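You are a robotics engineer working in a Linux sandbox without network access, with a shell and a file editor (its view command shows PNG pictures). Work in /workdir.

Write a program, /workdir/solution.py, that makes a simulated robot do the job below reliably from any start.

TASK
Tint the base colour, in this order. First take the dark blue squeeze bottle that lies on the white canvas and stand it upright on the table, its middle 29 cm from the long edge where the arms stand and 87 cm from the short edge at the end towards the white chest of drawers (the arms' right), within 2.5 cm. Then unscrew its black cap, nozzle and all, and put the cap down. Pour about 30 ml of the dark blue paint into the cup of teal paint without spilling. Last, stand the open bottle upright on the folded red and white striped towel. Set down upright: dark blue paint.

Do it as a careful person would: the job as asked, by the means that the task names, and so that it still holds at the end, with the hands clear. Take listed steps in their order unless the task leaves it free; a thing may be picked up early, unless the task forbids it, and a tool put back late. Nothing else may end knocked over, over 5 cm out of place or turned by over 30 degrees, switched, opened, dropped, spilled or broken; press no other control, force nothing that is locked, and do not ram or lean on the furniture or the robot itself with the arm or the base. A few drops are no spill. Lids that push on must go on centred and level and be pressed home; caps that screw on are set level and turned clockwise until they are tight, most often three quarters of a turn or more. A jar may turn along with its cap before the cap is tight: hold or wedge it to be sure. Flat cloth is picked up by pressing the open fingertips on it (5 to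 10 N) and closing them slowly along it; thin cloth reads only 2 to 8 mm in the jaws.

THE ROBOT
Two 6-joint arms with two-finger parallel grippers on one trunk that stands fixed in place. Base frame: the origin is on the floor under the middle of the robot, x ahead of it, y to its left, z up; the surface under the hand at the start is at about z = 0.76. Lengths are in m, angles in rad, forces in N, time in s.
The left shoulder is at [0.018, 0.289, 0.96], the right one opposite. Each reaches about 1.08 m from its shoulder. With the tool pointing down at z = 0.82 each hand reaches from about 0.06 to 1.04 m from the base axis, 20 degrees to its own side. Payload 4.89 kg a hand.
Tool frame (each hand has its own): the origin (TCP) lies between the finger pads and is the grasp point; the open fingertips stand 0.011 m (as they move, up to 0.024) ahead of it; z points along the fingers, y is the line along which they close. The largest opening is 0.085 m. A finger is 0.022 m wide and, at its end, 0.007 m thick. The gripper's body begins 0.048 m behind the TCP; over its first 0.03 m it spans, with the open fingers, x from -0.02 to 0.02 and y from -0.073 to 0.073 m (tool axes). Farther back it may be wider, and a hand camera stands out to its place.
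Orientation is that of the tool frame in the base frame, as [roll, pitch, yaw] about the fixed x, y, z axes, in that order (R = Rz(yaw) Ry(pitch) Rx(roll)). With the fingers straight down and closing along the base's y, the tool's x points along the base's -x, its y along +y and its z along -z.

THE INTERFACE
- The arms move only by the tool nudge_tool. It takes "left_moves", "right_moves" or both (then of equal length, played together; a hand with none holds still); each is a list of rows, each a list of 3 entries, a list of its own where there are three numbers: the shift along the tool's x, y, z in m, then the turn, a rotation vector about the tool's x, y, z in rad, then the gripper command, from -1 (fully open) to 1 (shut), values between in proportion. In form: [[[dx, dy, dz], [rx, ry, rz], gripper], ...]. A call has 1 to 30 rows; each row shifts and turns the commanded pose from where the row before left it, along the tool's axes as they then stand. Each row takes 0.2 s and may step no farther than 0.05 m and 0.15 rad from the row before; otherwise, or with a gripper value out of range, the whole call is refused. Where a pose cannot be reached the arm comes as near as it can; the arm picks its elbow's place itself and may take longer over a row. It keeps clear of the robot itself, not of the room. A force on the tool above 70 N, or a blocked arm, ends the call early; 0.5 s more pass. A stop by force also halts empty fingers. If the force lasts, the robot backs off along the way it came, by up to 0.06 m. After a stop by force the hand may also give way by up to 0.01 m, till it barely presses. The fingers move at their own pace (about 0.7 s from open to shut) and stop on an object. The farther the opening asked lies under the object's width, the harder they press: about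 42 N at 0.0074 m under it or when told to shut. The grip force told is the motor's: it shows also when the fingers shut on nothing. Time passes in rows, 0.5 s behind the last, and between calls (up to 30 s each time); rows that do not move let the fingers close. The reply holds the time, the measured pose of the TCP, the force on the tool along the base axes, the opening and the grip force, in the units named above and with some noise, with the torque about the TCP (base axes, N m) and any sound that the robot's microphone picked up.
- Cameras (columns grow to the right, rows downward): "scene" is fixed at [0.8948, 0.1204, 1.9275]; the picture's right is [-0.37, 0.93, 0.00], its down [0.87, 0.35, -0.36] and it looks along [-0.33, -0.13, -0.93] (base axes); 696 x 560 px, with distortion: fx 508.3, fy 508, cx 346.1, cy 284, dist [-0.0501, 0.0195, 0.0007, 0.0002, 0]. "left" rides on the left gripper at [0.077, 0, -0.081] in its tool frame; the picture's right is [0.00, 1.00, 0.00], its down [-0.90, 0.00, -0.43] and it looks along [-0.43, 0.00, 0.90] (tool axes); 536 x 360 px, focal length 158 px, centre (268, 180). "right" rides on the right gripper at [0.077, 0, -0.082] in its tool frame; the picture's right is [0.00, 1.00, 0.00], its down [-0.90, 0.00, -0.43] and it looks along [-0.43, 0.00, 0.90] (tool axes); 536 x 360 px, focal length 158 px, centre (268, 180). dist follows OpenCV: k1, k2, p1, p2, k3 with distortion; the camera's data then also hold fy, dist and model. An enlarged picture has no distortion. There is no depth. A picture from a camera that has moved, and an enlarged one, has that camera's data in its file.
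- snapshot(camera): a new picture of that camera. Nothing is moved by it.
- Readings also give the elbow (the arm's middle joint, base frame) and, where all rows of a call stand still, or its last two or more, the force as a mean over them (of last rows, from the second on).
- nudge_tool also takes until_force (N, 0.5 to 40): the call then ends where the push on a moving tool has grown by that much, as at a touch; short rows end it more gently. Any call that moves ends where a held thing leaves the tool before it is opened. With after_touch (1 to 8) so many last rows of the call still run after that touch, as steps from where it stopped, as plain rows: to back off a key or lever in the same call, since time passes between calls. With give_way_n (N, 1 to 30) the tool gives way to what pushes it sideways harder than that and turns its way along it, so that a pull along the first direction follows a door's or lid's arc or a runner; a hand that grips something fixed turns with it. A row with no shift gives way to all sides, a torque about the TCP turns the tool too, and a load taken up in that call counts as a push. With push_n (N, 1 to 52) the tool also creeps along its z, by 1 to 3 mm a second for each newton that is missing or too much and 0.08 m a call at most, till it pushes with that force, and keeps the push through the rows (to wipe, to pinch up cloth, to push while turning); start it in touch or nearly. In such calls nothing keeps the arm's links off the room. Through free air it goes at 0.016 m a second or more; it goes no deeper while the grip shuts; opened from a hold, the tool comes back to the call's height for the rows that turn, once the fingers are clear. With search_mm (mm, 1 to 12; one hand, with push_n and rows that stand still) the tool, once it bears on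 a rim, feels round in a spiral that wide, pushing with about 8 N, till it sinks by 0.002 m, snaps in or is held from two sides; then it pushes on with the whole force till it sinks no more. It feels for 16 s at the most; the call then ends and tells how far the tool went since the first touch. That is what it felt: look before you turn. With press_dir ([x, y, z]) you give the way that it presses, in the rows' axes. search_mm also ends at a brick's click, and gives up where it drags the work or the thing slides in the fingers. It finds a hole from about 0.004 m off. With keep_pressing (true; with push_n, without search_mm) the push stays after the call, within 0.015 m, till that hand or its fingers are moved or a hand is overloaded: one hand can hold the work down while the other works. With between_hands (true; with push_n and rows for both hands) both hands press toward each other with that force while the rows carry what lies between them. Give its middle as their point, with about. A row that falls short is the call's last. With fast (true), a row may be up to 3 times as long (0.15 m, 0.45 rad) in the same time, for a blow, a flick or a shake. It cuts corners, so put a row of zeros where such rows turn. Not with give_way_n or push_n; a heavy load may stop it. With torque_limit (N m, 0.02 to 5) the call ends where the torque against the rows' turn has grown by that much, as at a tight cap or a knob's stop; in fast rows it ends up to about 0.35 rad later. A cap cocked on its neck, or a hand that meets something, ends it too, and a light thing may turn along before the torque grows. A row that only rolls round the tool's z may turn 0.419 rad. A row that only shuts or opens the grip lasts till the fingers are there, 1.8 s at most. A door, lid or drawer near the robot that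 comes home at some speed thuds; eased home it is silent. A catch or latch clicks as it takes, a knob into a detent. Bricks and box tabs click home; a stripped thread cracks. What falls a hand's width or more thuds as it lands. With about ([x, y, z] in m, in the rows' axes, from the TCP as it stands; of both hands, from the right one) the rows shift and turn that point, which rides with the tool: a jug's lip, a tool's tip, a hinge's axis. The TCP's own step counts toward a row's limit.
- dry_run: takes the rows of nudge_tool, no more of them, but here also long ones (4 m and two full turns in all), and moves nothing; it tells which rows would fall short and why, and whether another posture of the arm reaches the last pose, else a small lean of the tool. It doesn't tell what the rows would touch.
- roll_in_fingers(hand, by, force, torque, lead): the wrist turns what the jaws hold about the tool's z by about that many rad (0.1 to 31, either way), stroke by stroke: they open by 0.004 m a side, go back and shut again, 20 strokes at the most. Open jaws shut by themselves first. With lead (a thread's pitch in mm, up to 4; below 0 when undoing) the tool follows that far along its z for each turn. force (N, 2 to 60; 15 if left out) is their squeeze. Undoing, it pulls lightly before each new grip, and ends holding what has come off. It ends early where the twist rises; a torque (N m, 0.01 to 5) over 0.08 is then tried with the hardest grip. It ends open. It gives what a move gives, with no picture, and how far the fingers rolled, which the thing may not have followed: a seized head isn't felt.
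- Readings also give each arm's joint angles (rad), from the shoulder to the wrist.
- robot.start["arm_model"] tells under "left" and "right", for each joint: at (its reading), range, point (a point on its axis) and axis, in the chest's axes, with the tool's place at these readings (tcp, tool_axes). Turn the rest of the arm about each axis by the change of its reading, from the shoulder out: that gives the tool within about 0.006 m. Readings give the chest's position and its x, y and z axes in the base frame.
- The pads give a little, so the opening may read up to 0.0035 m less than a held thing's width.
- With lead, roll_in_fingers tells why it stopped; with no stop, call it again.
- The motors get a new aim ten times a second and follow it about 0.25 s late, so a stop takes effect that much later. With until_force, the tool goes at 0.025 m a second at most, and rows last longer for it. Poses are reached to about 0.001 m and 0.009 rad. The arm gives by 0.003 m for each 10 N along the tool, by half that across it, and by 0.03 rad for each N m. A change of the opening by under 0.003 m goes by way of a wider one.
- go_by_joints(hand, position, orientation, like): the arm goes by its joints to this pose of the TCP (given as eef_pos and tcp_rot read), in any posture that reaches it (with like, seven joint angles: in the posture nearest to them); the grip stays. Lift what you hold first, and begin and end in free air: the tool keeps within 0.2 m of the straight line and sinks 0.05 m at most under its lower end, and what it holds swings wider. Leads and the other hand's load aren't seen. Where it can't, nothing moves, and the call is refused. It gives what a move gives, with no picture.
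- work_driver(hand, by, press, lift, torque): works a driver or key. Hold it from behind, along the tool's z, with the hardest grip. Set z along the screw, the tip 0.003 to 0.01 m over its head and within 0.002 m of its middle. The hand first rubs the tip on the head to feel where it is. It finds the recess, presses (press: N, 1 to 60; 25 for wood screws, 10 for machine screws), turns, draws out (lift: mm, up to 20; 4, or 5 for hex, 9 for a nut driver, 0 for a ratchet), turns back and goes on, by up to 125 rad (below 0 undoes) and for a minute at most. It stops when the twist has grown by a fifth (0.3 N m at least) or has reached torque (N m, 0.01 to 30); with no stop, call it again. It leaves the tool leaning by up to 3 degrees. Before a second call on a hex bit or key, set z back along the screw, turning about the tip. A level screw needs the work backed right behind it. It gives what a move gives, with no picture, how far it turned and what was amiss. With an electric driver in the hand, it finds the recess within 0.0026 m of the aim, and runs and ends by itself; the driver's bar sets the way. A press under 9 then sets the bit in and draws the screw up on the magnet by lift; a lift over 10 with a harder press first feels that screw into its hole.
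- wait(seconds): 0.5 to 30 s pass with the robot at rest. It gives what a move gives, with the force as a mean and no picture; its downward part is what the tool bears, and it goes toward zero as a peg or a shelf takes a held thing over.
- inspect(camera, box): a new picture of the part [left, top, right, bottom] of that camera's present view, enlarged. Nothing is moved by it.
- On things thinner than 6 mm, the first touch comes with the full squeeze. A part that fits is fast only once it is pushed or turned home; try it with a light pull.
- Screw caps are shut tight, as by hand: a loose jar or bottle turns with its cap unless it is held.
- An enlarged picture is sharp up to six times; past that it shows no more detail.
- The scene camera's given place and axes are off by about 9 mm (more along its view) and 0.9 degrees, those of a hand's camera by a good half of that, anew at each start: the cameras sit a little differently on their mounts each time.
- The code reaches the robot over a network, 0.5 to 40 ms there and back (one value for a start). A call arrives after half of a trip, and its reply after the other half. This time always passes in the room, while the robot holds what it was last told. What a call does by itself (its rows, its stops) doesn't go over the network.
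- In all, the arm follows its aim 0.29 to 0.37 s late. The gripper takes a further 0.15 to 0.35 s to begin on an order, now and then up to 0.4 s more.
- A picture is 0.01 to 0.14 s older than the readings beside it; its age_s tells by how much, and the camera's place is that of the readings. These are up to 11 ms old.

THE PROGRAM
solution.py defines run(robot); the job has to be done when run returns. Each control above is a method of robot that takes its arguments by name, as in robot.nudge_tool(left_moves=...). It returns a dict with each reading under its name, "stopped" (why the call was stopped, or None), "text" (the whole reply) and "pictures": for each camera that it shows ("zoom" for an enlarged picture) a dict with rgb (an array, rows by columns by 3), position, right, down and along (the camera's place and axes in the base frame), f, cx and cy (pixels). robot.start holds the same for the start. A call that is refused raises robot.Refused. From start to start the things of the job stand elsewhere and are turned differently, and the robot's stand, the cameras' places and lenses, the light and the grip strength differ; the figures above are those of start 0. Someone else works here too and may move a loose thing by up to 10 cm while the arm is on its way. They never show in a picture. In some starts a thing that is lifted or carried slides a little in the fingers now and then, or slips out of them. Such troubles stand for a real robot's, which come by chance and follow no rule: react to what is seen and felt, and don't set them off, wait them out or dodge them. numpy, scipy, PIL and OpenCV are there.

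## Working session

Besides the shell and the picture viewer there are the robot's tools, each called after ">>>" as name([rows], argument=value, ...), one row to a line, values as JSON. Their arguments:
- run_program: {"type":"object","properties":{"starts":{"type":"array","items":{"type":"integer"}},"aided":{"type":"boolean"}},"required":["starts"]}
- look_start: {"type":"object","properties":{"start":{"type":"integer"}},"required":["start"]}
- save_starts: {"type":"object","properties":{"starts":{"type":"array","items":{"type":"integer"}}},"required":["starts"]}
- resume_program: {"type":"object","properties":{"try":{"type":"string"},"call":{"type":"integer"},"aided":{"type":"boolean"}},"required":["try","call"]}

Start 0 reads:
t: 0.0
left_eef_pos: [0.4488, 0.1537, 1.2109]
left_tcp_rot: [3.141, 0.0, -3.141]
left_force: [-0.1, -0.1, 0.4]
left_ft_torque: [-0.02, 0.03, 0.0]
left_finger_gap: 0.0848
left_grasp_force: 0.1
left_joint angles: [0.312, -0.08, 0.0, 1.475, 1.393, 1.571, 0.312]
left_elbow: [0.0223, 0.4204, 1.382]
right_eef_pos: [0.5868, -0.3035, 1.1221]
right_tcp_rot: [-3.141, 0.0, 3.142]
right_force: [0.4, 0.0, 0.4]
right_ft_torque: [0.01, 0.0, 0.0]
right_finger_gap: 0.0849
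right_grasp_force: 0.0
right_joint angles: [-0.033, 0.073, 0.0, 1.548, 1.621, 1.571, -0.033]
right_elbow: [0.0916, -0.416, 1.3862]
chest position: [0.0001, 0.0001, 0.9599]
chest axes: [[1.0, -0.0002, 0.0], [0.0002, 1.0, 0.0], [0.0, 0.0, 1.0]]
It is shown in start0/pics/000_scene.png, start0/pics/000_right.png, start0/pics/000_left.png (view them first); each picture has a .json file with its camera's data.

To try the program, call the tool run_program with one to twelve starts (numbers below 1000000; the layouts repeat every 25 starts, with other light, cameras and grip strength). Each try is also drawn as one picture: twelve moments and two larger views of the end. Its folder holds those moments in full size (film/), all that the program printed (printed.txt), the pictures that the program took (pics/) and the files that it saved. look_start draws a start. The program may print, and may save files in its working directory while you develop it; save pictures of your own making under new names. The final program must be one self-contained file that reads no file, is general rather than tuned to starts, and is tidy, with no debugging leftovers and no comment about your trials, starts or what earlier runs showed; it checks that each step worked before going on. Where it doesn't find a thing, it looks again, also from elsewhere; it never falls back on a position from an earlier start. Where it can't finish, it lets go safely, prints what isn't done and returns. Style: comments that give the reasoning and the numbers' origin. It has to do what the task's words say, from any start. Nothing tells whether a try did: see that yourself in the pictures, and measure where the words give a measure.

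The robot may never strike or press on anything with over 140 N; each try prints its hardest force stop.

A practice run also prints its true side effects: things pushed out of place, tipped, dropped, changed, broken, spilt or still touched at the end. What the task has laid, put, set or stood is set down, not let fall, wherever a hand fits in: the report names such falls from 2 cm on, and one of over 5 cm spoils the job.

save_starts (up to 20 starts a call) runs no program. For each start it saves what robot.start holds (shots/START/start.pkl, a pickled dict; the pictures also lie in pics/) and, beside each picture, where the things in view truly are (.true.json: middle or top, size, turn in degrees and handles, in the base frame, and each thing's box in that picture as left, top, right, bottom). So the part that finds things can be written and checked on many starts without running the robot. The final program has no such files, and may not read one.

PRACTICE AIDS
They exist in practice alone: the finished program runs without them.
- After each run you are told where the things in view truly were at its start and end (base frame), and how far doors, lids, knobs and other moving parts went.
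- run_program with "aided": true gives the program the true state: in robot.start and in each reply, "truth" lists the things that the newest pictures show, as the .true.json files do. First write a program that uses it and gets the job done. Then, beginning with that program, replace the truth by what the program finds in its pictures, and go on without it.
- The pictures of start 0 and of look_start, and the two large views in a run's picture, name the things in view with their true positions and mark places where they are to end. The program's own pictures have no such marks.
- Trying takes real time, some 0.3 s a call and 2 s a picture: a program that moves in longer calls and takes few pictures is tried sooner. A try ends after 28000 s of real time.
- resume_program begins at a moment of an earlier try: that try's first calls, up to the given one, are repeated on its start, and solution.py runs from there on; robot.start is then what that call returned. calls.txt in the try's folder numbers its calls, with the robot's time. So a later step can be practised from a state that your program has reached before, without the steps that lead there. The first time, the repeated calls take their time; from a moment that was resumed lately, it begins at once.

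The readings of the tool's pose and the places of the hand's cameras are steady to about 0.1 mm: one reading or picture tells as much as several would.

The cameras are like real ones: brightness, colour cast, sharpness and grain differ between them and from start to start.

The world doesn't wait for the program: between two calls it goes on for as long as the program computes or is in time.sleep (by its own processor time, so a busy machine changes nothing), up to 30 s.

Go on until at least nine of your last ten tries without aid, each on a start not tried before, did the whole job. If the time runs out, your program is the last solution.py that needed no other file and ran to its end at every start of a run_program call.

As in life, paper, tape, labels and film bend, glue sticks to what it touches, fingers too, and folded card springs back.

```bash
cd /workdir && ls -laR . | head -50 && cat start0/pics/*.json; nproc; free -g; python3 -c "import numpy, scipy, cv2, PIL; print(numpy.__version__, scipy.__version__, cv2.__version__, PIL.__version__)"; pip list 2>/dev/null | head -50
```

```text
.:
total 16
drwxr-xr-x  4 agent agent 4096 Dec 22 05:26 .
drwxr-xr-x 22 root  root  4096 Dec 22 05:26 ..
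drwxr-xr-x  2 agent agent 4096 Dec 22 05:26 pics
drwxr-xr-x  3 agent agent 4096 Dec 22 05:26 start0

./pics:
total 8
drwxr-xr-x 2 agent agent 4096 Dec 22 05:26 .
drwxr-xr-x 4 agent agent 4096 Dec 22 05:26 ..

./start0:
total 12
drwxr-xr-x 3 agent agent 4096 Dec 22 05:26 .
drwxr-xr-x 4 agent agent 4096 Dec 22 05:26 ..
drwxr-xr-x 2 agent agent 4096 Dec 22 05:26 pics

./start0/pics:
total 972
drwxr-xr-x 2 agent agent   4096 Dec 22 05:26 .
drwxr-xr-x 3 agent agent   4096 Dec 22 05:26 ..
-rw-r--r-- 1 agent agent    196 Jan  1  1970 000_left.json
-rw-r--r-- 1 agent agent 250221 Jan  1  1970 000_left.png
-rw-r--r-- 1 agent agent    198 Jan  1  1970 000_right.json
-rw-r--r-- 1 agent agent 241520 Jan  1  1970 000_right.png
-rw-r--r-- 1 agent agent    275 Jan  1  1970 000_scene.json
-rw-r--r-- 1 agent agent 475853 Jan  1  1970 000_scene.png
{"position": [0.3725, 0.1544, 1.2925], "right": [0.0015, 1.0, -0.0006], "down": [0.9027, -0.0011, 0.4305], "along": [0.4305, -0.0012, -0.9027], "f": 158.0, "cx": 268.0, "cy": 180.0, "age_s": 0.04}{"position": [0.5102, -0.3034, 1.2027], "right": [0.0016, 1.0, -0.0007], "down": [0.9028, -0.0012, 0.4299], "along": [0.4299, -0.0013, -0.9028], "f": 158.0, "cx": 268.0, "cy": 180.0, "age_s": 0.022}{"position": [0.8948, 0.1204, 1.9275], "right": [-0.3738, 0.9275, 0.0], "down": [0.8664, 0.3491, -0.357], "along": [-0.3311, -0.1334, -0.9341], "f": 508.3, "cx": 346.1, "cy": 284.0, "fy": 508.0, "dist": [-0.0501, 0.0195, 0.0007, 0.0002, 0], "model": "radial", "age_s": 0.095}2
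               total        used        free      shared  buff/cache   available
Mem:               3           0           3           0           0           3
Swap:              0           0           0
2.3.5 1.16.1 4.12.0 12.3.0
```

View /workdir/start0/pics/000_scene.png

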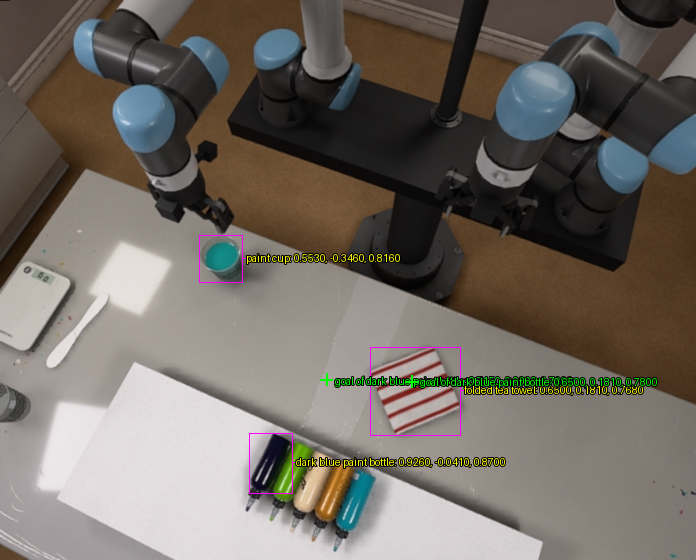

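View /workdir/start0/pics/000_right.png

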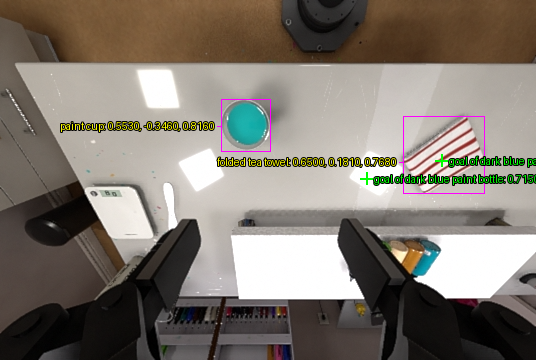

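View /workdir/start0/pics/000_left.png

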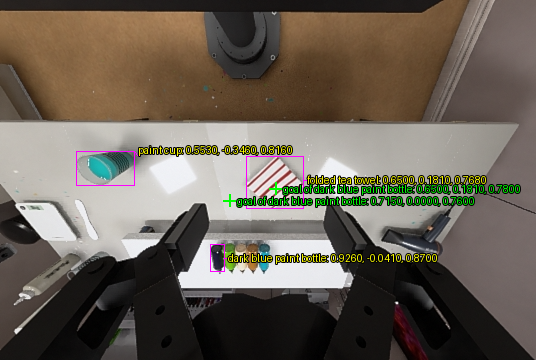

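>>> save_starts(starts=[0,1,2,3,4,5,6,7,8,9,10,11,12,13,14,15,16,17,18,19])

```text
shots/0: start.pkl, pics/000_scene.true.json, pics/000_right.true.json, pics/000_left.true.json
shots/1: start.pkl, pics/000_scene.true.json, pics/000_right.true.json, pics/000_left.true.json
shots/2: start.pkl, pics/000_scene.true.json, pics/000_right.true.json, pics/000_left.true.json
shots/3: start.pkl, pics/000_scene.true.json, pics/000_right.true.json, pics/000_left.true.json
shots/4: start.pkl, pics/000_scene.true.json, pics/000_right.true.json, pics/000_left.true.json
shots/5: start.pkl, pics/000_scene.true.json, pics/000_right.true.json, pics/000_left.true.json
shots/6: start.pkl, pics/000_scene.true.json, pics/000_right.true.json, pics/000_left.true.json
shots/7: start.pkl, pics/000_scene.true.json, pics/000_right.true.json, pics/000_left.true.json
shots/8: start.pkl, pics/000_scene.true.json, pics/000_right.true.json, pics/000_left.true.json
shots/9: start.pkl, pics/000_scene.true.json, pics/000_right.true.json, pics/000_left.true.json
shots/10: start.pkl, pics/000_scene.true.json, pics/000_right.true.json, pics/000_left.true.json
shots/11: start.pkl, pics/000_scene.true.json, pics/000_right.true.json, pics/000_left.true.json
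shots/12: start.pkl, pics/000_scene.true.json, pics/000_right.true.json, pics/000_left.true.json
shots/13: start.pkl, pics/000_scene.true.json, pics/000_right.true.json, pics/000_left.true.json
shots/14: start.pkl, pics/000_scene.true.json, pics/000_right.true.json, pics/000_left.true.json
shots/15: start.pkl, pics/000_scene.true.json, pics/000_right.true.json, pics/000_left.true.json
shots/16: start.pkl, pics/000_scene.true.json, pics/000_right.true.json, pics/000_left.true.json
shots/17: start.pkl, pics/000_scene.true.json, pics/000_right.true.json, pics/000_left.true.json
shots/18: start.pkl, pics/000_scene.true.json, pics/000_right.true.json, pics/000_left.true.json
shots/19: start.pkl, pics/000_scene.true.json, pics/000_right.true.json, pics/000_left.true.json
```

>>> look_start(start=1)

```text
t: 0.0
left_eef_pos: [0.5179, 0.2149, 1.1246]
left_tcp_rot: [3.141, 0.0, 3.141]
left_force: [0.2, -0.2, -0.2]
left_ft_torque: [0.0, 0.04, -0.03]
left_finger_gap: 0.0851
left_grasp_force: 0.0
left_joint angles: [0.15, -0.019, 0.0, 1.637, 1.618, 1.571, 0.15]
left_elbow: [0.0514, 0.4132, 1.3857]
right_eef_pos: [0.5106, -0.2319, 1.1921]
right_tcp_rot: [3.142, 0.0, 3.141]
right_force: [0.3, -0.6, 0.4]
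right_ft_torque: [-0.02, -0.01, -0.01]
right_finger_gap: 0.0852
right_grasp_force: 0.1
right_joint angles: [0.119, -0.045, 0.0, 1.491, 1.443, 1.571, 0.119]
right_elbow: [0.0376, -0.4167, 1.3823]
chest position: [-0.0002, 0.0002, 0.9601]
chest axes: [[1.0, -0.0002, 0.0], [0.0002, 1.0, 0.0], [0.0, 0.0, 1.0]]
pictures: runs/002_start1/pics/000_scene.png, runs/002_start1/pics/000_right.png, runs/002_start1/pics/000_left.png
```

```bash
cd /workdir && cat shots/0/pics/000_scene.true.json; echo; cat shots/0/pics/000_left.true.json; echo; python3 -c "
import pickle
s=pickle.load(open('shots/0/start.pkl','rb'))
for k,v in s.items():
    if k=='pictures':
        for c,p in v.items(): print(c,{a:(b if a!='rgb' else b.shape) for a,b in p.items()})
    else: print(k,repr(v))
"
```

```text
{"time_s": 0.0, "things": [{"name": "dark blue paint bottle", "centre": [0.926, -0.041, 0.87], "size": [0.044, 0.043, 0.122], "yaw": -92.0, "tilt": 90, "foot_top_z": [0.848, 0.892], "box": [249, 433, 292, 493]}, {"name": "table middle", "top": [0.755, 0.05, 0.76], "size": [0.84, 0.14], "yaw": -90.0}, {"name": "paint cup", "centre": [0.553, -0.346, 0.816], "size": [0.09, 0.09, 0.112], "yaw": -87.0, "tilt": 0, "foot_top_z": [0.76, 0.872], "box": [199, 235, 242, 282]}, {"name": "folded tea towel", "centre": [0.65, 0.181, 0.768], "size": [0.158, 0.164, 0.017], "yaw": -136.0, "tilt": 0, "foot_top_z": [0.759, 0.777], "box": [370, 347, 460, 435]}]}
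{"time_s": 0.0, "things": [{"name": "dark blue paint bottle", "centre": [0.926, -0.041, 0.87], "size": [0.044, 0.043, 0.122], "yaw": -92.0, "tilt": 90, "foot_top_z": [0.848, 0.892], "box": [210, 244, 224, 271]}, {"name": "table middle", "top": [0.755, 0.05, 0.76], "size": [0.84, 0.14], "yaw": -90.0}, {"name": "paint cup", "centre": [0.553, -0.346, 0.816], "size": [0.09, 0.09, 0.112], "yaw": -87.0, "tilt": 0, "foot_top_z": [0.76, 0.872], "box": [76, 151, 134, 185]}, {"name": "folded tea towel", "centre": [0.65, 0.181, 0.768], "size": [0.158, 0.164, 0.017], "yaw": -136.0, "tilt": 0, "foot_top_z": [0.759, 0.777], "box": [246, 156, 303, 208]}]}
stopped None
text 't: 0.0\nleft_eef_pos: [0.4488, 0.1537, 1.2109]\nleft_tcp_rot: [3.141, 0.0, -3.141]\nleft_force: [-0.1, -0.1, 0.4]\nleft_ft_torque: [-0.02, 0.03, 0.0]\nleft_finger_gap: 0.0848\nleft_grasp_force: 0.1\nleft_joint angles: [0.312, -0.08, 0.0, 1.475, 1.393, 1.571, 0.312]\nleft_elbow: [0.0223, 0.4204, 1.382]\nright_eef_pos: [0.5868, -0.3035, 1.1221]\nright_tcp_rot: [-3.141, 0.0, 3.142]\nright_force: [0.4, 0.0, 0.4]\nright_ft_torque: [0.01, 0.0, 0.0]\nright_finger_gap: 0.0849\nright_grasp_force: 0.0\nright_joint angles: [-0.033, 0.073, 0.0, 1.548, 1.621, 1.571, -0.033]\nright_elbow: [0.0916, -0.416, 1.3862]\nchest position: [0.0001, 0.0001, 0.9599]\nchest axes: [[1.0, -0.0002, 0.0], [0.0002, 1.0, 0.0], [0.0, 0.0, 1.0]]'
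t 0.0
left_eef_pos [0.4488, 0.1537, 1.2109]
left_tcp_rot [3.141, 0.0, -3.141]
left_force [-0.1, -0.1, 0.4]
left_ft_torque [-0.02, 0.03, 0.0]
left_finger_gap 0.0848
left_grasp_force 0.1
left_joint angles [0.312, -0.08, 0.0, 1.475, 1.393, 1.571, 0.312]
left_elbow [0.0223, 0.4204, 1.382]
right_eef_pos [0.5868, -0.3035, 1.1221]
right_tcp_rot [-3.141, 0.0, 3.142]
right_force [0.4, 0.0, 0.4]
right_ft_torque [0.01, 0.0, 0.0]
right_finger_gap 0.0849
right_grasp_force 0.0
right_joint angles [-0.033, 0.073, 0.0, 1.548, 1.621, 1.571, -0.033]
right_elbow [0.0916, -0.416, 1.3862]
chest position [0.0001, 0.0001, 0.9599]
chest axes [[1.0, -0.0002, 0.0], [0.0002, 1.0, 0.0], [0.0, 0.0, 1.0]]
scene {'position': array([0.8948, 0.1204, 1.9275]), 'right': array([-0.3738,  0.9275,  0.    ]), 'down': array([ 0.8664,  0.3491, -0.357 ]), 'along': array([-0.3311, -0.1334, -0.9341]), 'f': 508.3, 'cx': 346.1, 'cy': 284.0, 'fy': 508.0, 'dist': array([-0.0501,  0.0195,  0.0007,  0.0002,  0.    ]), 'model': 'radial', 'age_s': 0.095, 'rgb': (560, 696, 3)}
right {'position': array([ 0.5102, -0.3034,  1.2027]), 'right': array([ 1.6e-03,  1.0e+00, -7.0e-04]), 'down': array([ 0.9028, -0.0012,  0.4299]), 'along': array([ 0.4299, -0.0013, -0.9028]), 'f': 158.0, 'cx': 268.0, 'cy': 180.0, 'age_s': 0.022, 'rgb': (360, 536, 3)}
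left {'position': array([0.3725, 0.1544, 1.2925]), 'right': array([ 1.5e-03,  1.0e+00, -6.0e-04]), 'down': array([ 0.9027, -0.0011,  0.4305]), 'along': array([ 0.4305, -0.0012, -0.9027]), 'f': 158.0, 'cx': 268.0, 'cy': 180.0, 'age_s': 0.04, 'rgb': (360, 536, 3)}
arm_model {'left': {'at': [0.31189, -0.08098, 0.0, 1.47411, 1.39365, 1.57045, 0.31172], 'range': [[-2.96706, 2.96706], [-1.65806, 1.95477], [0.0, 0.0], [0.03491, 2.86234], [-1.15192, 4.76475], [-2.96706, 2.96706], [-3.05433, 3.05433]], 'point': [[0.06, 0.42, 0.0], [0.0177, 0.2887, 0.0], [0.0177, 0.2887, 0.0], [0.0252, 0.4239, 0.4236], [0.3924, 0.3055, 0.4929], [0.3534, 0.1846, 0.4929], [0.4486, 0.1539, 0.3929]], 'axis': [[0.0, 0.0, -1.0], [0.3068, 0.9518, 0.0], [0.0, 0.0, 0.0], [0.3068, 0.9518, 0.0], [-0.3068, -0.9518, 0.0], [0.9518, -0.3068, 0.0004], [-0.0003, 0.0004, 1.0]], 'slides': [False, False, False, False, False, False, False], 'tcp': [0.4487, 0.1538, 0.2509], 'tool_axes': [[-1.0, 0.0001, -0.0003], [0.0001, 1.0, -0.0004], [0.0003, -0.0004, -1.0]]}, 'right': {'at': [-0.03316, 0.07348, 0.0, 1.54811, 1.62159, 1.57097, -0.03299], 'range': [[-2.96706, 2.96706], [-1.65806, 1.95477], [0.0, 0.0], [0.03491, 2.86234], [-1.15192, 4.76475], [-2.96706, 2.96706], [-3.05433, 3.05433]], 'point': [[0.06, -0.42, 0.0], [0.0646, -0.2821, 0.0], [0.0646, -0.2821, 0.0], [0.0914, -0.414, 0.4239], [0.4827, -0.427, 0.404], [0.4869, -0.3001, 0.404], [0.5869, -0.3034, 0.304]], 'axis': [[0.0, 0.0, 1.0], [0.0332, 0.9994, 0.0], [0.0, 0.0, 0.0], [0.0332, 0.9994, 0.0], [-0.0332, -0.9994, 0.0], [-0.9994, 0.0332, -0.0001], [0.0001, -0.0001, -1.0]], 'slides': [False, False, False, False, False, False, False], 'tcp': [0.5869, -0.3034, 0.1619], 'tool_axes': [[-1.0, 0.0003, -0.0001], [0.0003, 1.0, -0.0001], [0.0001, -0.0001, -1.0]]}}
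```

>>> save_starts(starts=[20,21,22,23,24,25,26,27,28,29,30,31,32,33,34,35,36,37,38,39])

```text
shots/20: start.pkl, pics/000_scene.true.json, pics/000_right.true.json, pics/000_left.true.json
shots/21: start.pkl, pics/000_scene.true.json, pics/000_right.true.json, pics/000_left.true.json
shots/22: start.pkl, pics/000_scene.true.json, pics/000_right.true.json, pics/000_left.true.json
shots/23: start.pkl, pics/000_scene.true.json, pics/000_right.true.json, pics/000_left.true.json
shots/24: start.pkl, pics/000_scene.true.json, pics/000_right.true.json, pics/000_left.true.json
shots/25: start.pkl, pics/000_scene.true.json, pics/000_right.true.json, pics/000_left.true.json
shots/26: start.pkl, pics/000_scene.true.json, pics/000_right.true.json, pics/000_left.true.json
shots/27: start.pkl, pics/000_scene.true.json, pics/000_right.true.json, pics/000_left.true.json
shots/28: start.pkl, pics/000_scene.true.json, pics/000_right.true.json, pics/000_left.true.json
shots/29: start.pkl, pics/000_scene.true.json, pics/000_right.true.json, pics/000_left.true.json
shots/30: start.pkl, pics/000_scene.true.json, pics/000_right.true.json, pics/000_left.true.json
shots/31: start.pkl, pics/000_scene.true.json, pics/000_right.true.json, pics/000_left.true.json
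shots/32: start.pkl, pics/000_scene.true.json, pics/000_right.true.json, pics/000_left.true.json
shots/33: start.pkl, pics/000_scene.true.json, pics/000_right.true.json, pics/000_left.true.json
shots/34: start.pkl, pics/000_scene.true.json, pics/000_right.true.json, pics/000_left.true.json
shots/35: start.pkl, pics/000_scene.true.json, pics/000_right.true.json, pics/000_left.true.json
shots/36: start.pkl, pics/000_scene.true.json, pics/000_right.true.json, pics/000_left.true.json
shots/37: start.pkl, pics/000_scene.true.json, pics/000_right.true.json, pics/000_left.true.json
shots/38: start.pkl, pics/000_scene.true.json, pics/000_right.true.json, pics/000_left.true.json
shots/39: start.pkl, pics/000_scene.true.json, pics/000_right.true.json, pics/000_left.true.json
```

```bash
cd /workdir && mkdir -p dev && cat > dev/list.py <<'E'
import json,pickle,numpy as np
from PIL import Image
for s in range(40):
    d={}
    for c in ['scene','left','right']:
        for t in json.load(open(f'shots/{s}/pics/000_{c}.true.json'))['things']:
            d.setdefault(t['name'],t)
    st=pickle.load(open(f'shots/{s}/start.pkl','rb'))
    out=f'{s:2d} '
    for n,t in d.items():
        out+=f"| {n[:9]} {t.get('centre',t.get('top'))} y{t['yaw']} "+(str(t['size']) if s<3 else '')
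    print(out, 'cam',np.round(st['pictures']['scene']['position'],2), st['chest position'])
for k in range(0,25,9):
    ims=[Image.open(f'shots/{s}/pics/000_scene.png') for s in range(k,k+9)]
    W=Image.new('RGB',(696*3,560*3))
    for i,im in enumerate(ims): W.paste(im,((i%3)*696,(i//3)*560))
    W.save(f'dev/m{k}.png')
E
python3 dev/list.py
```

```text
 0 | dark blue [0.926, -0.041, 0.87] y-92.0 [0.044, 0.043, 0.122]| table mid [0.755, 0.05, 0.76] y-90.0 [0.84, 0.14]| paint cup [0.553, -0.346, 0.816] y-87.0 [0.09, 0.09, 0.112]| folded te [0.65, 0.181, 0.768] y-136.0 [0.158, 0.164, 0.017] cam [0.89 0.12 1.93] [0.0001, 0.0001, 0.9599]
 1 | dark blue [0.876, -0.041, 0.87] y-92.0 [0.044, 0.043, 0.122]| table mid [0.705, 0.05, 0.76] y-90.0 [0.84, 0.14]| paint cup [0.52, -0.274, 0.816] y4.0 [0.09, 0.09, 0.112]| folded te [0.502, 0.26, 0.768] y-84.0 [0.158, 0.164, 0.017]| teal pain [0.874, 0.142, 0.87] y-91.0 [0.044, 0.043, 0.122]| gold pain [0.873, 0.097, 0.87] y-91.0 [0.044, 0.043, 0.122] cam [ 0.71 -0.11  1.92] [-0.0002, 0.0002, 0.9601]
 2 | dark blue [0.926, -0.041, 0.87] y-92.0 [0.044, 0.043, 0.122]| table mid [0.755, 0.05, 0.76] y-90.0 [0.84, 0.14]| paint cup [0.662, -0.231, 0.816] y-15.0 [0.09, 0.09, 0.112]| folded te [0.535, 0.322, 0.768] y99.0 [0.158, 0.164, 0.017] cam [ 0.81 -0.09  1.92] [0.0001, -0.0001, 0.9599]
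 3 | dark blue [0.826, 0.01, 0.87] y-92.0 | table mid [0.655, 0.1, 0.76] y-90.0 | paint cup [0.396, -0.124, 0.816] y90.0 | folded te [0.473, 0.396, 0.768] y136.0 | teal pain [0.824, 0.192, 0.87] y-91.0 | gold pain [0.823, 0.148, 0.87] y-91.0  cam [0.2  0.22 1.89] [-0.0002, 0.0001, 0.9601]
 4 | dark blue [0.876, -0.04, 0.87] y-92.0 | table mid [0.705, 0.05, 0.76] y-90.0 | paint cup [0.453, -0.4, 0.816] y-24.0 | folded te [0.507, 0.333, 0.768] y-72.0 | teal pain [0.874, 0.142, 0.87] y-91.0 | gold pain [0.873, 0.098, 0.87] y-91.0  cam [0.91 0.03 1.94] [0.0, -0.0002, 0.96]
 5 | dark blue [0.876, 0.009, 0.87] y-92.0 | table mid [0.705, 0.1, 0.76] y-90.0 | paint cup [0.607, -0.173, 0.816] y-111.0 | folded te [0.47, 0.307, 0.768] y154.0 | teal pain [0.874, 0.192, 0.87] y-91.0  cam [0.62 0.18 1.94] [0.0001, 0.0001, 0.9601]
 6 | dark blue [0.876, -0.091, 0.87] y-92.0 | table mid [0.705, 0.0, 0.76] y-90.0 | paint cup [0.424, -0.395, 0.816] y27.0 | folded te [0.455, 0.09, 0.768] y-11.0  cam [0.4  0.   1.96] [-0.0001, -0.0001, 0.9601]
 7 | dark blue [0.876, 0.009, 0.87] y-92.0 | table mid [0.705, 0.1, 0.76] y-90.0 | paint cup [0.549, -0.34, 0.816] y-46.0 | folded te [0.503, 0.373, 0.768] y170.0 | teal pain [0.874, 0.192, 0.87] y-91.0 | gold pain [0.873, 0.147, 0.87] y-91.0 | cream pai [0.874, 0.103, 0.87] y-91.0  cam [ 0.87 -0.02  1.92] [0.0, 0.0, 0.96]
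 8 | dark blue [0.876, -0.091, 0.87] y-92.0 | table mid [0.705, 0.0, 0.76] y-90.0 | paint cup [0.546, -0.271, 0.816] y151.0 | folded te [0.555, 0.149, 0.768] y157.0 | teal pain [0.874, 0.092, 0.87] y-91.0 | gold pain [0.873, 0.047, 0.87] y-91.0  cam [ 0.93 -0.08  1.88] [0.0002, 0.0001, 0.9599]
 9 | dark blue [0.876, -0.041, 0.87] y-92.0 | table mid [0.705, 0.05, 0.76] y-90.0 | paint cup [0.435, -0.287, 0.816] y33.0 | folded te [0.573, 0.16, 0.768] y-166.0 | stand cup [0.837, -0.375, 0.786] y-10.0  cam [0.88 0.   1.9 ] [0.0001, 0.0002, 0.9599]
10 | dark blue [0.876, -0.091, 0.87] y-92.0 | table mid [0.705, 0.0, 0.76] y-90.0 | paint cup [0.467, -0.399, 0.816] y-60.0 | folded te [0.531, 0.101, 0.768] y125.0  cam [ 0.68 -0.25  2.28] [0.0, 0.0001, 0.9599]
11 | dark blue [0.876, -0.091, 0.87] y-92.0 | table mid [0.705, 0.0, 0.76] y-90.0 | paint cup [0.541, -0.477, 0.816] y-9.0 | folded te [0.467, 0.346, 0.768] y-157.0  cam [ 0.36 -0.43  2.28] [0.0001, -0.0, 0.9599]Traceback (most recent call last):
  File "/workdir/dev/list.py", line 11, in <module>
    out+=f"| {n[:9]} {t.get('centre',t.get('top'))} y{t['yaw']} "+(str(t['size']) if s<3 else '')
                                                      ~^^^^^^^
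KeyError: 'yaw'
```

View /workdir/dev/m0.png

```text
The path /workdir/dev/m0.png does not exist. Please provide a valid path.
```

```bash
cd /workdir && sed -i "s/y{t\['yaw'\]}/y{t.get('yaw')}/" dev/list.py && python3 dev/list.py | tail -28; cat shots/12/pics/*.true.json; echo; cat shots/9/pics/*.true.json
```

```text
12 | dark blue [0.876, -0.041, 0.87] y-92.0 | table mid [0.705, 0.05, 0.76] y-90.0 | paint cup [0.518, -0.316, 0.816] y44.0 | folded te [0.569, 0.252, 0.768] y83.0 | teal pain [0.874, 0.142, 0.87] y-91.0 | gold pain [0.873, 0.097, 0.87] y-91.0 | cream pai [0.874, 0.053, 0.87] y-91.0 | teal pain [0.931, 0.141, 0.87] y-91.0 | teal pain [0.949, 0.14, 0.87] yNone | gold pain [0.93, 0.096, 0.87] y-91.0 | green pai [0.873, 0.009, 0.87] y-91.0 | gold pain [0.949, 0.096, 0.87] yNone | cream pai [0.931, 0.052, 0.87] y-91.0 | stand cup [0.838, 0.473, 0.786] y-80.0 | cream pai [0.95, 0.052, 0.87] yNone | green pai [0.93, 0.008, 0.87] y-91.0  cam [0.95 0.07 1.88] [-0.0002, -0.0002, 0.9599]
13 | dark blue [0.826, 0.009, 0.87] y-92.0 | table mid [0.655, 0.1, 0.76] y-90.0 | paint cup [0.411, -0.346, 0.816] y177.0 | folded te [0.459, 0.374, 0.768] y-140.0 | stand cup [0.787, -0.325, 0.786] y-10.0 | teal pain [0.824, 0.192, 0.87] y-91.0 | gold pain [0.823, 0.147, 0.87] y-91.0 | green pai [0.823, 0.059, 0.87] y-91.0 | cream pai [0.824, 0.103, 0.87] y-91.0 | teal pain [0.881, 0.191, 0.87] y-91.0 | dark blue [0.883, 0.008, 0.87] y-92.0 | teal pain [0.899, 0.19, 0.87] yNone | dark blue [0.901, 0.007, 0.87] yNone | gold pain [0.88, 0.146, 0.87] y-91.0  cam [ 0.16 -0.08  1.94] [0.0, 0.0, 0.96]
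14 | dark blue [0.876, 0.01, 0.87] y-92.0 | table mid [0.705, 0.1, 0.76] y-90.0 | paint cup [0.484, -0.193, 0.816] y-141.0 | folded te [0.555, 0.475, 0.768] y-45.0  cam [0.9  0.28 1.91] [0.0001, 0.0001, 0.9599]
15 | dark blue [0.926, -0.041, 0.87] y-92.0 | table mid [0.755, 0.05, 0.76] y-90.0 | paint cup [0.633, -0.163, 0.816] y-150.0 | folded te [0.68, 0.322, 0.768] y-70.0  cam [ 0.91 -0.    2.26] [0.0, 0.0001, 0.9598]
16 | dark blue [0.876, 0.009, 0.87] y-92.0 | table mid [0.705, 0.1, 0.76] y-90.0 | paint cup [0.498, -0.357, 0.816] y-27.0 | folded te [0.627, 0.334, 0.768] y62.0 | teal pain [0.874, 0.192, 0.87] y-91.0 | gold pain [0.873, 0.147, 0.87] y-91.0  cam [ 0.7  -0.15  1.97] [-0.0, -0.0001, 0.96]
17 | dark blue [0.826, 0.01, 0.87] y-92.0 | table mid [0.655, 0.1, 0.76] y-90.0 | paint cup [0.391, -0.293, 0.816] y-104.0 | folded te [0.514, 0.47, 0.768] y172.0 | teal pain [0.824, 0.192, 0.87] y-91.0 | gold pain [0.823, 0.148, 0.87] y-91.0 | cream pai [0.824, 0.103, 0.87] y-91.0 | green pai [0.823, 0.059, 0.87] y-91.0 | teal pain [0.881, 0.191, 0.87] y-91.0 | gold pain [0.88, 0.146, 0.87] y-91.0 | teal pain [0.899, 0.19, 0.87] yNone | gold pain [0.898, 0.146, 0.87] yNone | cream pai [0.881, 0.102, 0.87] y-91.0  cam [0.32 0.16 2.01] [0.0, 0.0001, 0.9601]
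18 | dark blue [0.926, -0.091, 0.87] y-92.0 | table mid [0.755, 0.0, 0.76] y-90.0 | paint cup [0.61, -0.258, 0.816] y-62.0 | folded te [0.532, 0.244, 0.768] y-146.0 | teal pain [0.924, 0.092, 0.87] y-91.0 | gold pain [0.923, 0.047, 0.87] y-91.0 | cream pai [0.924, 0.003, 0.87] y-91.0  cam [ 0.77 -0.32  1.88] [-0.0002, 0.0001, 0.96]
19 | dark blue [0.826, -0.041, 0.87] y-92.0 | table mid [0.655, 0.05, 0.76] y-90.0 | paint cup [0.439, -0.3, 0.816] y42.0 | folded te [0.491, 0.386, 0.768] y129.0 | teal pain [0.824, 0.142, 0.87] y-91.0 | gold pain [0.823, 0.097, 0.87] y-91.0 | cream pai [0.824, 0.053, 0.87] y-91.0 | stand cup [0.787, -0.375, 0.786] y-10.0  cam [ 0.1  -0.04  2.24] [-0.0001, 0.0001, 0.9597]
20 | dark blue [0.876, 0.009, 0.87] y-92.0 | table mid [0.705, 0.1, 0.76] y-90.0 | paint cup [0.442, -0.24, 0.816] y-169.0 | folded te [0.522, 0.308, 0.768] y-57.0  cam [0.62 0.19 1.97] [-0.0, -0.0001, 0.96]
21 | dark blue [0.876, -0.041, 0.87] y-92.0 | table mid [0.705, 0.05, 0.76] y-90.0 | paint cup [0.595, -0.326, 0.816] y18.0 | folded te [0.538, 0.192, 0.768] y-114.0  cam [0.84 0.31 1.86] [0.0001, -0.0001, 0.96]
22 | dark blue [0.926, -0.09, 0.87] y-92.0 | table mid [0.755, 0.0, 0.76] y-90.0 | paint cup [0.659, -0.468, 0.816] y52.0 | folded te [0.552, 0.362, 0.768] y-7.0  cam [0.84 0.02 1.99] [-0.0, -0.0001, 0.9601]
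23 | dark blue [0.926, -0.091, 0.87] y-92.0 | table mid [0.755, 0.0, 0.76] y-90.0 | paint cup [0.555, -0.418, 0.816] y169.0 | folded te [0.667, 0.197, 0.768] y-74.0 | stand cup [0.887, -0.425, 0.786] y-10.0 | green pai [0.923, -0.041, 0.87] y-91.0  cam [ 0.9  -0.25  2.27] [0.0, 0.0, 0.9601]
24 | dark blue [0.876, -0.09, 0.87] y-92.0 | table mid [0.705, 0.0, 0.76] y-90.0 | paint cup [0.455, -0.393, 0.816] y-81.0 | folded te [0.594, 0.315, 0.768] y-171.0  cam [ 0.24 -0.16  1.91] [0.0001, 0.0, 0.9601]
25 | dark blue [0.926, -0.041, 0.87] y-92.0 | table mid [0.755, 0.05, 0.76] y-90.0 | paint cup [0.553, -0.346, 0.816] y-87.0 | folded te [0.65, 0.181, 0.768] y-136.0  cam [ 0.88 -0.05  1.93] [0.0002, 0.0001, 0.96]
26 | dark blue [0.876, -0.041, 0.87] y-92.0 | table mid [0.705, 0.05, 0.76] y-90.0 | paint cup [0.52, -0.274, 0.816] y4.0 | folded te [0.502, 0.26, 0.768] y-84.0 | stand cup [0.837, -0.375, 0.786] y-10.0  cam [0.71 0.34 1.89] [-0.0, -0.0, 0.96]
27 | dark blue [0.926, -0.041, 0.87] y-92.0 | table mid [0.755, 0.05, 0.76] y-90.0 | paint cup [0.662, -0.231, 0.816] y-15.0 | folded te [0.535, 0.322, 0.768] y99.0 | teal pain [0.924, 0.142, 0.87] y-91.0 | gold pain [0.923, 0.097, 0.87] y-91.0  cam [0.33 0.22 1.88] [0.0001, 0.0, 0.9598]
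28 | dark blue [0.826, 0.009, 0.87] y-92.0 | table mid [0.655, 0.1, 0.76] y-90.0 | paint cup [0.396, -0.124, 0.816] y90.0 | folded te [0.473, 0.396, 0.768] y136.0 | stand cup [0.787, -0.325, 0.786] y-10.0 | green pai [0.823, 0.059, 0.87] y-91.0  cam [0.17 0.08 1.88] [-0.0001, -0.0, 0.9597]
29 | dark blue [0.876, -0.041, 0.87] y-92.0 | table mid [0.705, 0.05, 0.76] y-90.0 | paint cup [0.453, -0.4, 0.816] y-24.0 | folded te [0.507, 0.333, 0.768] y-72.0  cam [0.86 0.14 1.95] [-0.0001, 0.0001, 0.96]
30 | dark blue [0.876, 0.009, 0.87] y-92.0 | table mid [0.705, 0.1, 0.76] y-90.0 | paint cup [0.607, -0.173, 0.816] y-111.0 | folded te [0.47, 0.307, 0.768] y154.0 | teal pain [0.874, 0.192, 0.87] y-91.0 | gold pain [0.873, 0.147, 0.87] y-91.0 | cream pai [0.874, 0.103, 0.87] y-91.0  cam [0.69 0.32 1.91] [0.0001, -0.0, 0.96]
31 | dark blue [0.876, -0.091, 0.87] y-92.0 | table mid [0.705, 0.0, 0.76] y-90.0 | paint cup [0.424, -0.395, 0.816] y27.0 | folded te [0.455, 0.09, 0.768] y-11.0  cam [ 0.57 -0.22  1.95] [-0.0001, -0.0001, 0.96]
32 | dark blue [0.876, 0.009, 0.87] y-92.0 | table mid [0.705, 0.1, 0.76] y-90.0 | paint cup [0.549, -0.34, 0.816] y-46.0 | folded te [0.503, 0.373, 0.768] y170.0 | teal pain [0.874, 0.192, 0.87] y-91.0 | gold pain [0.873, 0.147, 0.87] y-91.0  cam [ 0.68 -0.07  1.95] [-0.0, -0.0001, 0.9599]
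33 | dark blue [0.876, -0.091, 0.87] y-92.0 | table mid [0.705, 0.0, 0.76] y-90.0 | paint cup [0.546, -0.271, 0.816] y151.0 | folded te [0.555, 0.149, 0.768] y157.0 | green pai [0.873, -0.041, 0.87] y-91.0 | teal pain [0.874, 0.092, 0.87] y-91.0  cam [0.88 0.24 1.87] [0.0001, -0.0002, 0.9602]
34 | dark blue [0.876, -0.041, 0.87] y-92.0 | table mid [0.705, 0.05, 0.76] y-90.0 | paint cup [0.435, -0.287, 0.816] y33.0 | folded te [0.573, 0.16, 0.768] y-166.0 | teal pain [0.874, 0.142, 0.87] y-91.0 | gold pain [0.873, 0.097, 0.87] y-91.0 | cream pai [0.874, 0.053, 0.87] y-91.0 | stand cup [0.837, -0.375, 0.786] y-10.0 | teal pain [0.931, 0.141, 0.87] y-91.0 | green pai [0.873, 0.009, 0.87] y-91.0 | teal pain [0.949, 0.14, 0.87] yNone | gold pain [0.93, 0.096, 0.87] y-91.0  cam [ 0.31 -0.19  1.89] [-0.0, 0.0002, 0.9601]
35 | dark blue [0.876, -0.09, 0.87] y-92.0 | table mid [0.705, 0.0, 0.76] y-90.0 | paint cup [0.467, -0.399, 0.816] y-60.0 | folded te [0.531, 0.101, 0.768] y125.0 | teal pain [0.874, 0.092, 0.87] y-91.0 | gold pain [0.873, 0.048, 0.87] y-91.0 | cream pai [0.874, 0.003, 0.87] y-91.0  cam [ 0.56 -0.1   1.95] [-0.0001, -0.0001, 0.96]
36 | dark blue [0.876, -0.091, 0.87] y-92.0 | table mid [0.705, 0.0, 0.76] y-90.0 | paint cup [0.541, -0.477, 0.816] y-9.0 | folded te [0.467, 0.346, 0.768] y-157.0 | stand cup [0.837, -0.425, 0.786] y-10.0  cam [ 0.76 -0.17  1.98] [0.0001, -0.0001, 0.9602]
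37 | dark blue [0.876, -0.041, 0.87] y-92.0 | table mid [0.705, 0.05, 0.76] y-90.0 | paint cup [0.518, -0.316, 0.816] y44.0 | folded te [0.569, 0.252, 0.768] y83.0 | teal pain [0.874, 0.142, 0.87] y-91.0 | gold pain [0.873, 0.097, 0.87] y-91.0 | cream pai [0.874, 0.053, 0.87] y-91.0 | green pai [0.873, 0.009, 0.87] y-91.0  cam [ 0.82 -0.09  1.91] [-0.0, 0.0001, 0.9598]
38 | dark blue [0.826, 0.009, 0.87] y-92.0 | table mid [0.655, 0.1, 0.76] y-90.0 | paint cup [0.411, -0.346, 0.816] y177.0 | folded te [0.459, 0.374, 0.768] y-140.0 | teal pain [0.824, 0.192, 0.87] y-91.0 | gold pain [0.823, 0.147, 0.87] y-91.0 | cream pai [0.824, 0.103, 0.87] y-91.0 | stand cup [0.787, -0.325, 0.786] y-10.0 | green pai [0.823, 0.059, 0.87] y-91.0  cam [ 0.19 -0.07  1.95] [0.0, -0.0, 0.9601]
39 | dark blue [0.876, 0.009, 0.87] y-92.0 | table mid [0.705, 0.1, 0.76] y-90.0 | paint cup [0.484, -0.193, 0.816] y-141.0 | folded te [0.555, 0.475, 0.768] y-46.0 | teal pain [0.874, 0.192, 0.87] y-91.0 | gold pain [0.873, 0.147, 0.87] y-91.0 | stand cup [0.837, -0.325, 0.786] y-10.0 | cream pai [0.874, 0.103, 0.87] y-91.0 | teal pain [0.931, 0.191, 0.87] y-91.0 | teal pain [0.949, 0.19, 0.87] yNone | green pai [0.873, 0.059, 0.87] y-91.0 | gold pain [0.93, 0.146, 0.87] y-91.0  cam [0.24 0.   1.9 ] [-0.0, -0.0002, 0.96]
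{"time_s": 0.0, "things": [{"name": "dark blue paint bottle", "centre": [0.876, -0.041, 0.87], "size": [0.044, 0.043, 0.122], "yaw": -92.0, "tilt": 90, "foot_top_z": [0.848, 0.892], "box": [135, 212, 165, 254]}, {"name": "table middle", "top": [0.705, 0.05, 0.76], "size": [0.84, 0.14], "yaw": -90.0}, {"name": "paint cup", "centre": [0.518, -0.316, 0.816], "size": [0.09, 0.09, 0.112], "yaw": 44.0, "tilt": 0, "foot_top_z": [0.76, 0.872], "box": [0, 62, 29, 97]}, {"name": "folded tea towel", "centre": [0.569, 0.252, 0.768], "size": [0.158, 0.164, 0.017], "yaw": 83.0, "tilt": 0, "foot_top_z": [0.759, 0.777], "box": [233, 59, 305, 143]}, {"name": "teal paint bottle", "centre": [0.874, 0.142, 0.87], "size": [0.044, 0.043, 0.122], "yaw": -91.0, "tilt": 90, "foot_top_z": [0.848, 0.892], "box": [212, 212, 233, 254]}, {"name": "gold paint bottle", "centre": [0.873, 0.097, 0.87], "size": [0.044, 0.043, 0.122], "yaw": -91.0, "tilt": 90, "foot_top_z": [0.848, 0.892], "box": [193, 212, 216, 254]}, {"name": "cream paint bottle", "centre": [0.874, 0.053, 0.87], "size": [0.044, 0.043, 0.122], "yaw": -91.0, "tilt": 90, "foot_top_z": [0.848, 0.892], "box": [175, 212, 195, 232]}, {"name": "teal paint bottle cap", "centre": [0.931, 0.141, 0.87], "size": [0.024, 0.023, 0.014], "yaw": -91.0, "tilt": 90, "foot_top_z": [0.858, 0.882]}, {"name": "teal paint bottle nozzle", "centre": [0.949, 0.14, 0.87], "handles": [[0.945, 0.14, 0.87]], "moves": "turns", "axis": [1.0, -0.02, 0.0], "pivot": [0.939, 0.14, 0.87], "now": 0.0, "shut_open": [0.0, 180.0]}, {"name": "gold paint bottle cap", "centre": [0.93, 0.096, 0.87], "size": [0.024, 0.023, 0.014], "yaw": -91.0, "tilt": 90, "foot_top_z": [0.858, 0.882]}, {"name": "green paint bottle", "centre": [0.873, 0.009, 0.87], "size": [0.044, 0.043, 0.122], "yaw":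 -91.0, "tilt": 90, "foot_top_z": [0.848, 0.892], "box": [155, 211, 178, 249]}, {"name": "gold paint bottle nozzle", "centre": [0.949, 0.096, 0.87], "handles": [[0.945, 0.096, 0.87]], "moves": "turns", "axis": [1.0, -0.02, 0.0], "pivot": [0.939, 0.096, 0.87], "now": -0.0, "shut_open": [0.0, 180.0]}, {"name": "cream paint bottle cap", "centre": [0.931, 0.052, 0.87], "size": [0.024, 0.023, 0.014], "yaw": -91.0, "tilt": 90, "foot_top_z": [0.858, 0.882]}, {"name": "stand cup", "centre": [0.838, 0.473, 0.786], "size": [0.058, 0.056, 0.051], "yaw": -80.0, "tilt": 180, "foot_top_z": [0.76, 0.811], "box": [330, 193, 348, 199]}, {"name": "cream paint bottle nozzle", "centre": [0.95, 0.052, 0.87], "handles": [[0.946, 0.052, 0.87]], "moves": "turns", "axis": [1.0, -0.02, 0.0], "pivot": [0.94, 0.052, 0.87], "now": 0.0, "shut_open": [0.0, 180.0]}, {"name": "green paint bottle cap", "centre": [0.93, 0.008, 0.87], "size": [0.024, 0.023, 0.014], "yaw": -91.0, "tilt": 90, "foot_top_z": [0.858, 0.882]}]}{"time_s": 0.0, "things": [{"name": "dark blue paint bottle", "centre": [0.876, -0.041, 0.87], "size": [0.044, 0.043, 0.122], "yaw": -92.0, "tilt": 90, "foot_top_z": [0.848, 0.892]}, {"name": "table middle", "top": [0.705, 0.05, 0.76], "size": [0.84, 0.14], "yaw": -90.0}, {"name": "paint cup", "centre": [0.518, -0.316, 0.816], "size": [0.09, 0.09, 0.112], "yaw": 44.0, "tilt": 0, "foot_top_z": [0.76, 0.872], "box": [222, 87, 265, 133]}, {"name": "folded tea towel", "centre": [0.569, 0.252, 0.768], "size": [0.158, 0.164, 0.017], "yaw": 83.0, "tilt": 0, "foot_top_z": [0.759, 0.777], "box": [406, 95, 490, 158]}, {"name": "teal paint bottle", "centre": [0.874, 0.142, 0.87], "size": [0.044, 0.043, 0.122], "yaw": -91.0, "tilt": 90, "foot_top_z": [0.848, 0.892], "box": [387, 215, 413, 249]}, {"name":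 "gold paint bottle", "centre": [0.873, 0.097, 0.87], "size": [0.044, 0.043, 0.122], "yaw": -91.0, "tilt": 90, "foot_top_z": [0.848, 0.892], "box": [376, 214, 398, 246]}, {"name": "cream paint bottle", "centre": [0.874, 0.053, 0.87], "size": [0.044, 0.043, 0.122], "yaw": -91.0, "tilt": 90, "foot_top_z": [0.848, 0.892], "box": [365, 215, 382, 239]}, {"name": "teal paint bottle cap", "centre": [0.931, 0.141, 0.87], "size": [0.024, 0.023, 0.014], "yaw": -91.0, "tilt": 90, "foot_top_z": [0.858, 0.882]}, {"name": "teal paint bottle nozzle", "centre": [0.949, 0.14, 0.87], "handles": [[0.945, 0.14, 0.87]], "moves": "turns", "axis": [1.0, -0.02, 0.0], "pivot": [0.939, 0.14, 0.87], "now": 0.0, "shut_open": [0.0, 180.0]}, {"name": "gold paint bottle cap", "centre": [0.93, 0.096, 0.87], "size": [0.024, 0.023, 0.014], "yaw": -91.0, "tilt": 90, "foot_top_z": [0.858, 0.882]}, {"name": "green paint bottle", "centre": [0.873, 0.009, 0.87], "size": [0.044, 0.043, 0.122], "yaw": -91.0, "tilt": 90, "foot_top_z": [0.848, 0.892], "box": [353, 214, 367, 229]}, {"name": "gold paint bottle nozzle", "centre": [0.949, 0.096, 0.87], "handles": [[0.945, 0.096, 0.87]], "moves": "turns", "axis": [1.0, -0.02, 0.0], "pivot": [0.939, 0.096, 0.87], "now": -0.0, "shut_open": [0.0, 180.0]}, {"name": "cream paint bottle cap", "centre": [0.931, 0.052, 0.87], "size": [0.024, 0.023, 0.014], "yaw": -91.0, "tilt": 90, "foot_top_z": [0.858, 0.882]}, {"name": "stand cup", "centre": [0.838, 0.473, 0.786], "size": [0.058, 0.056, 0.051], "yaw": -80.0, "tilt": 180, "foot_top_z": [0.76, 0.811], "box": [462, 198, 483, 204]}, {"name": "cream paint bottle nozzle", "centre": [0.95, 0.052, 0.87], "handles": [[0.946, 0.052, 0.87]], "moves": "turns", "axis": [1.0, -0.02, 0.0], "pivot": [0.94, 0.052, 0.87], "now": 0.0, "shut_open":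 [0.0, 180.0]}, {"name": "green paint bottle cap", "centre": [0.93, 0.008, 0.87], "size": [0.024, 0.023, 0.014], "yaw": -91.0, "tilt": 90, "foot_top_z": [0.858, 0.882]}]}{"time_s": 0.0, "things": [{"name": "dark blue paint bottle", "centre": [0.876, -0.041, 0.87], "size": [0.044, 0.043, 0.122], "yaw": -92.0, "tilt": 90, "foot_top_z": [0.848, 0.892], "box": [284, 425, 316, 488]}, {"name": "table middle", "top": [0.705, 0.05, 0.76], "size": [0.84, 0.14], "yaw": -90.0}, {"name": "paint cup", "centre": [0.518, -0.316, 0.816], "size": [0.09, 0.09, 0.112], "yaw": 44.0, "tilt": 0, "foot_top_z": [0.76, 0.872], "box": [173, 253, 220, 305]}, {"name": "folded tea towel", "centre": [0.569, 0.252, 0.768], "size": [0.158, 0.164, 0.017], "yaw": 83.0, "tilt": 0, "foot_top_z": [0.759, 0.777], "box": [410, 296, 488, 376]}, {"name": "teal paint bottle", "centre": [0.874, 0.142, 0.87], "size": [0.044, 0.043, 0.122], "yaw": -91.0, "tilt": 90, "foot_top_z": [0.848, 0.892], "box": [383, 433, 411, 498]}, {"name": "gold paint bottle", "centre": [0.873, 0.097, 0.87], "size": [0.044, 0.043, 0.122], "yaw": -91.0, "tilt": 90, "foot_top_z": [0.848, 0.892], "box": [359, 431, 388, 495]}, {"name": "cream paint bottle", "centre": [0.874, 0.053, 0.87], "size": [0.044, 0.043, 0.122], "yaw": -91.0, "tilt": 90, "foot_top_z": [0.848, 0.892], "box": [335, 429, 364, 493]}, {"name": "teal paint bottle cap", "centre": [0.931, 0.141, 0.87], "size": [0.024, 0.023, 0.014], "yaw": -91.0, "tilt": 90, "foot_top_z": [0.858, 0.882], "box": [387, 496, 401, 507]}, {"name": "teal paint bottle nozzle", "centre": [0.949, 0.14, 0.87], "handles": [[0.945, 0.14, 0.87]], "moves": "turns", "axis": [1.0, -0.02, 0.0], "pivot": [0.939, 0.14, 0.87], "now": 0.0, "shut_open": [0.0, 180.0], "box": [390, 506, 396, 522]}, {"name": "gold paint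 bottle cap", "centre": [0.93, 0.096, 0.87], "size": [0.024, 0.023, 0.014], "yaw": -91.0, "tilt": 90, "foot_top_z": [0.858, 0.882], "box": [363, 494, 377, 504]}, {"name": "green paint bottle", "centre": [0.873, 0.009, 0.87], "size": [0.044, 0.043, 0.122], "yaw": -91.0, "tilt": 90, "foot_top_z": [0.848, 0.892], "box": [311, 426, 340, 490]}, {"name": "gold paint bottle nozzle", "centre": [0.949, 0.096, 0.87], "handles": [[0.945, 0.096, 0.87]], "moves": "turns", "axis": [1.0, -0.02, 0.0], "pivot": [0.939, 0.096, 0.87], "now": -0.0, "shut_open": [0.0, 180.0], "box": [365, 503, 373, 519]}, {"name": "cream paint bottle cap", "centre": [0.931, 0.052, 0.87], "size": [0.024, 0.023, 0.014], "yaw": -91.0, "tilt": 90, "foot_top_z": [0.858, 0.882], "box": [339, 491, 352, 502]}, {"name": "stand cup", "centre": [0.838, 0.473, 0.786], "size": [0.058, 0.056, 0.051], "yaw": -80.0, "tilt": 180, "foot_top_z": [0.76, 0.811]}, {"name": "cream paint bottle nozzle", "centre": [0.95, 0.052, 0.87], "handles": [[0.946, 0.052, 0.87]], "moves": "turns", "axis": [1.0, -0.02, 0.0], "pivot": [0.94, 0.052, 0.87], "now": 0.0, "shut_open": [0.0, 180.0], "box": [341, 501, 348, 517]}, {"name": "green paint bottle cap", "centre": [0.93, 0.008, 0.87], "size": [0.024, 0.023, 0.014], "yaw": -91.0, "tilt": 90, "foot_top_z": [0.858, 0.882], "box": [315, 488, 328, 498]}]}
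{"time_s": 0.0, "things": [{"name": "dark blue paint bottle", "centre": [0.876, -0.041, 0.87], "size": [0.044, 0.043, 0.122], "yaw": -92.0, "tilt": 90, "foot_top_z": [0.848, 0.892]}, {"name": "table middle", "top": [0.705, 0.05, 0.76], "size": [0.84, 0.14], "yaw": -90.0}, {"name": "paint cup", "centre": [0.435, -0.287, 0.816], "size": [0.09, 0.09, 0.112], "yaw": 33.0, "tilt": 0, "foot_top_z": [0.76, 0.872], "box": [28, 84, 107, 127]}, {"name": "folded tea towel", "centre": [0.573, 0.16, 0.768], "size": [0.158, 0.164, 0.017], "yaw": -166.0, "tilt": 0, "foot_top_z": [0.759, 0.777], "box": [216, 121, 274, 176]}, {"name": "stand cup", "centre": [0.837, -0.375, 0.786], "size": [0.058, 0.056, 0.051], "yaw": -10.0, "tilt": 180, "foot_top_z": [0.76, 0.811], "box": [110, 209, 128, 215]}]}{"time_s": 0.0, "things": [{"name": "dark blue paint bottle", "centre": [0.876, -0.041, 0.87], "size": [0.044, 0.043, 0.122], "yaw": -92.0, "tilt": 90, "foot_top_z": [0.848, 0.892], "box": [361, 227, 375, 241]}, {"name": "table middle", "top": [0.705, 0.05, 0.76], "size": [0.84, 0.14], "yaw": -90.0}, {"name": "paint cup", "centre": [0.435, -0.287, 0.816], "size": [0.09, 0.09, 0.112], "yaw": 33.0, "tilt": 0, "foot_top_z": [0.76, 0.872], "box": [253, 30, 308, 96]}, {"name": "folded tea towel", "centre": [0.573, 0.16, 0.768], "size": [0.158, 0.164, 0.017], "yaw": -166.0, "tilt": 0, "foot_top_z": [0.759, 0.777], "box": [407, 96, 486, 168]}, {"name": "stand cup", "centre": [0.837, -0.375, 0.786], "size": [0.058, 0.056, 0.051], "yaw": -10.0, "tilt": 180, "foot_top_z": [0.76, 0.811], "box": [241, 206, 258, 214]}]}{"time_s": 0.0, "things": [{"name": "dark blue paint bottle", "centre": [0.876, -0.041, 0.87], "size": [0.044, 0.043, 0.122], "yaw": -92.0, "tilt": 90, "foot_top_z": [0.848, 0.892], "box": [319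, 416, 341, 474]}, {"name": "table middle", "top": [0.705, 0.05, 0.76], "size": [0.84, 0.14], "yaw": -90.0}, {"name": "paint cup", "centre": [0.435, -0.287, 0.816], "size": [0.09, 0.09, 0.112], "yaw": 33.0, "tilt": 0, "foot_top_z": [0.76, 0.872], "box": [201, 235, 241, 281]}, {"name": "folded tea towel", "centre": [0.573, 0.16, 0.768], "size": [0.158, 0.164, 0.017], "yaw": -166.0, "tilt": 0, "foot_top_z": [0.759, 0.777], "box": [369, 277, 450, 354]}, {"name": "stand cup", "centre": [0.837, -0.375, 0.786], "size": [0.058, 0.056, 0.051], "yaw": -10.0, "tilt": 180, "foot_top_z": [0.76, 0.811]}]}
```

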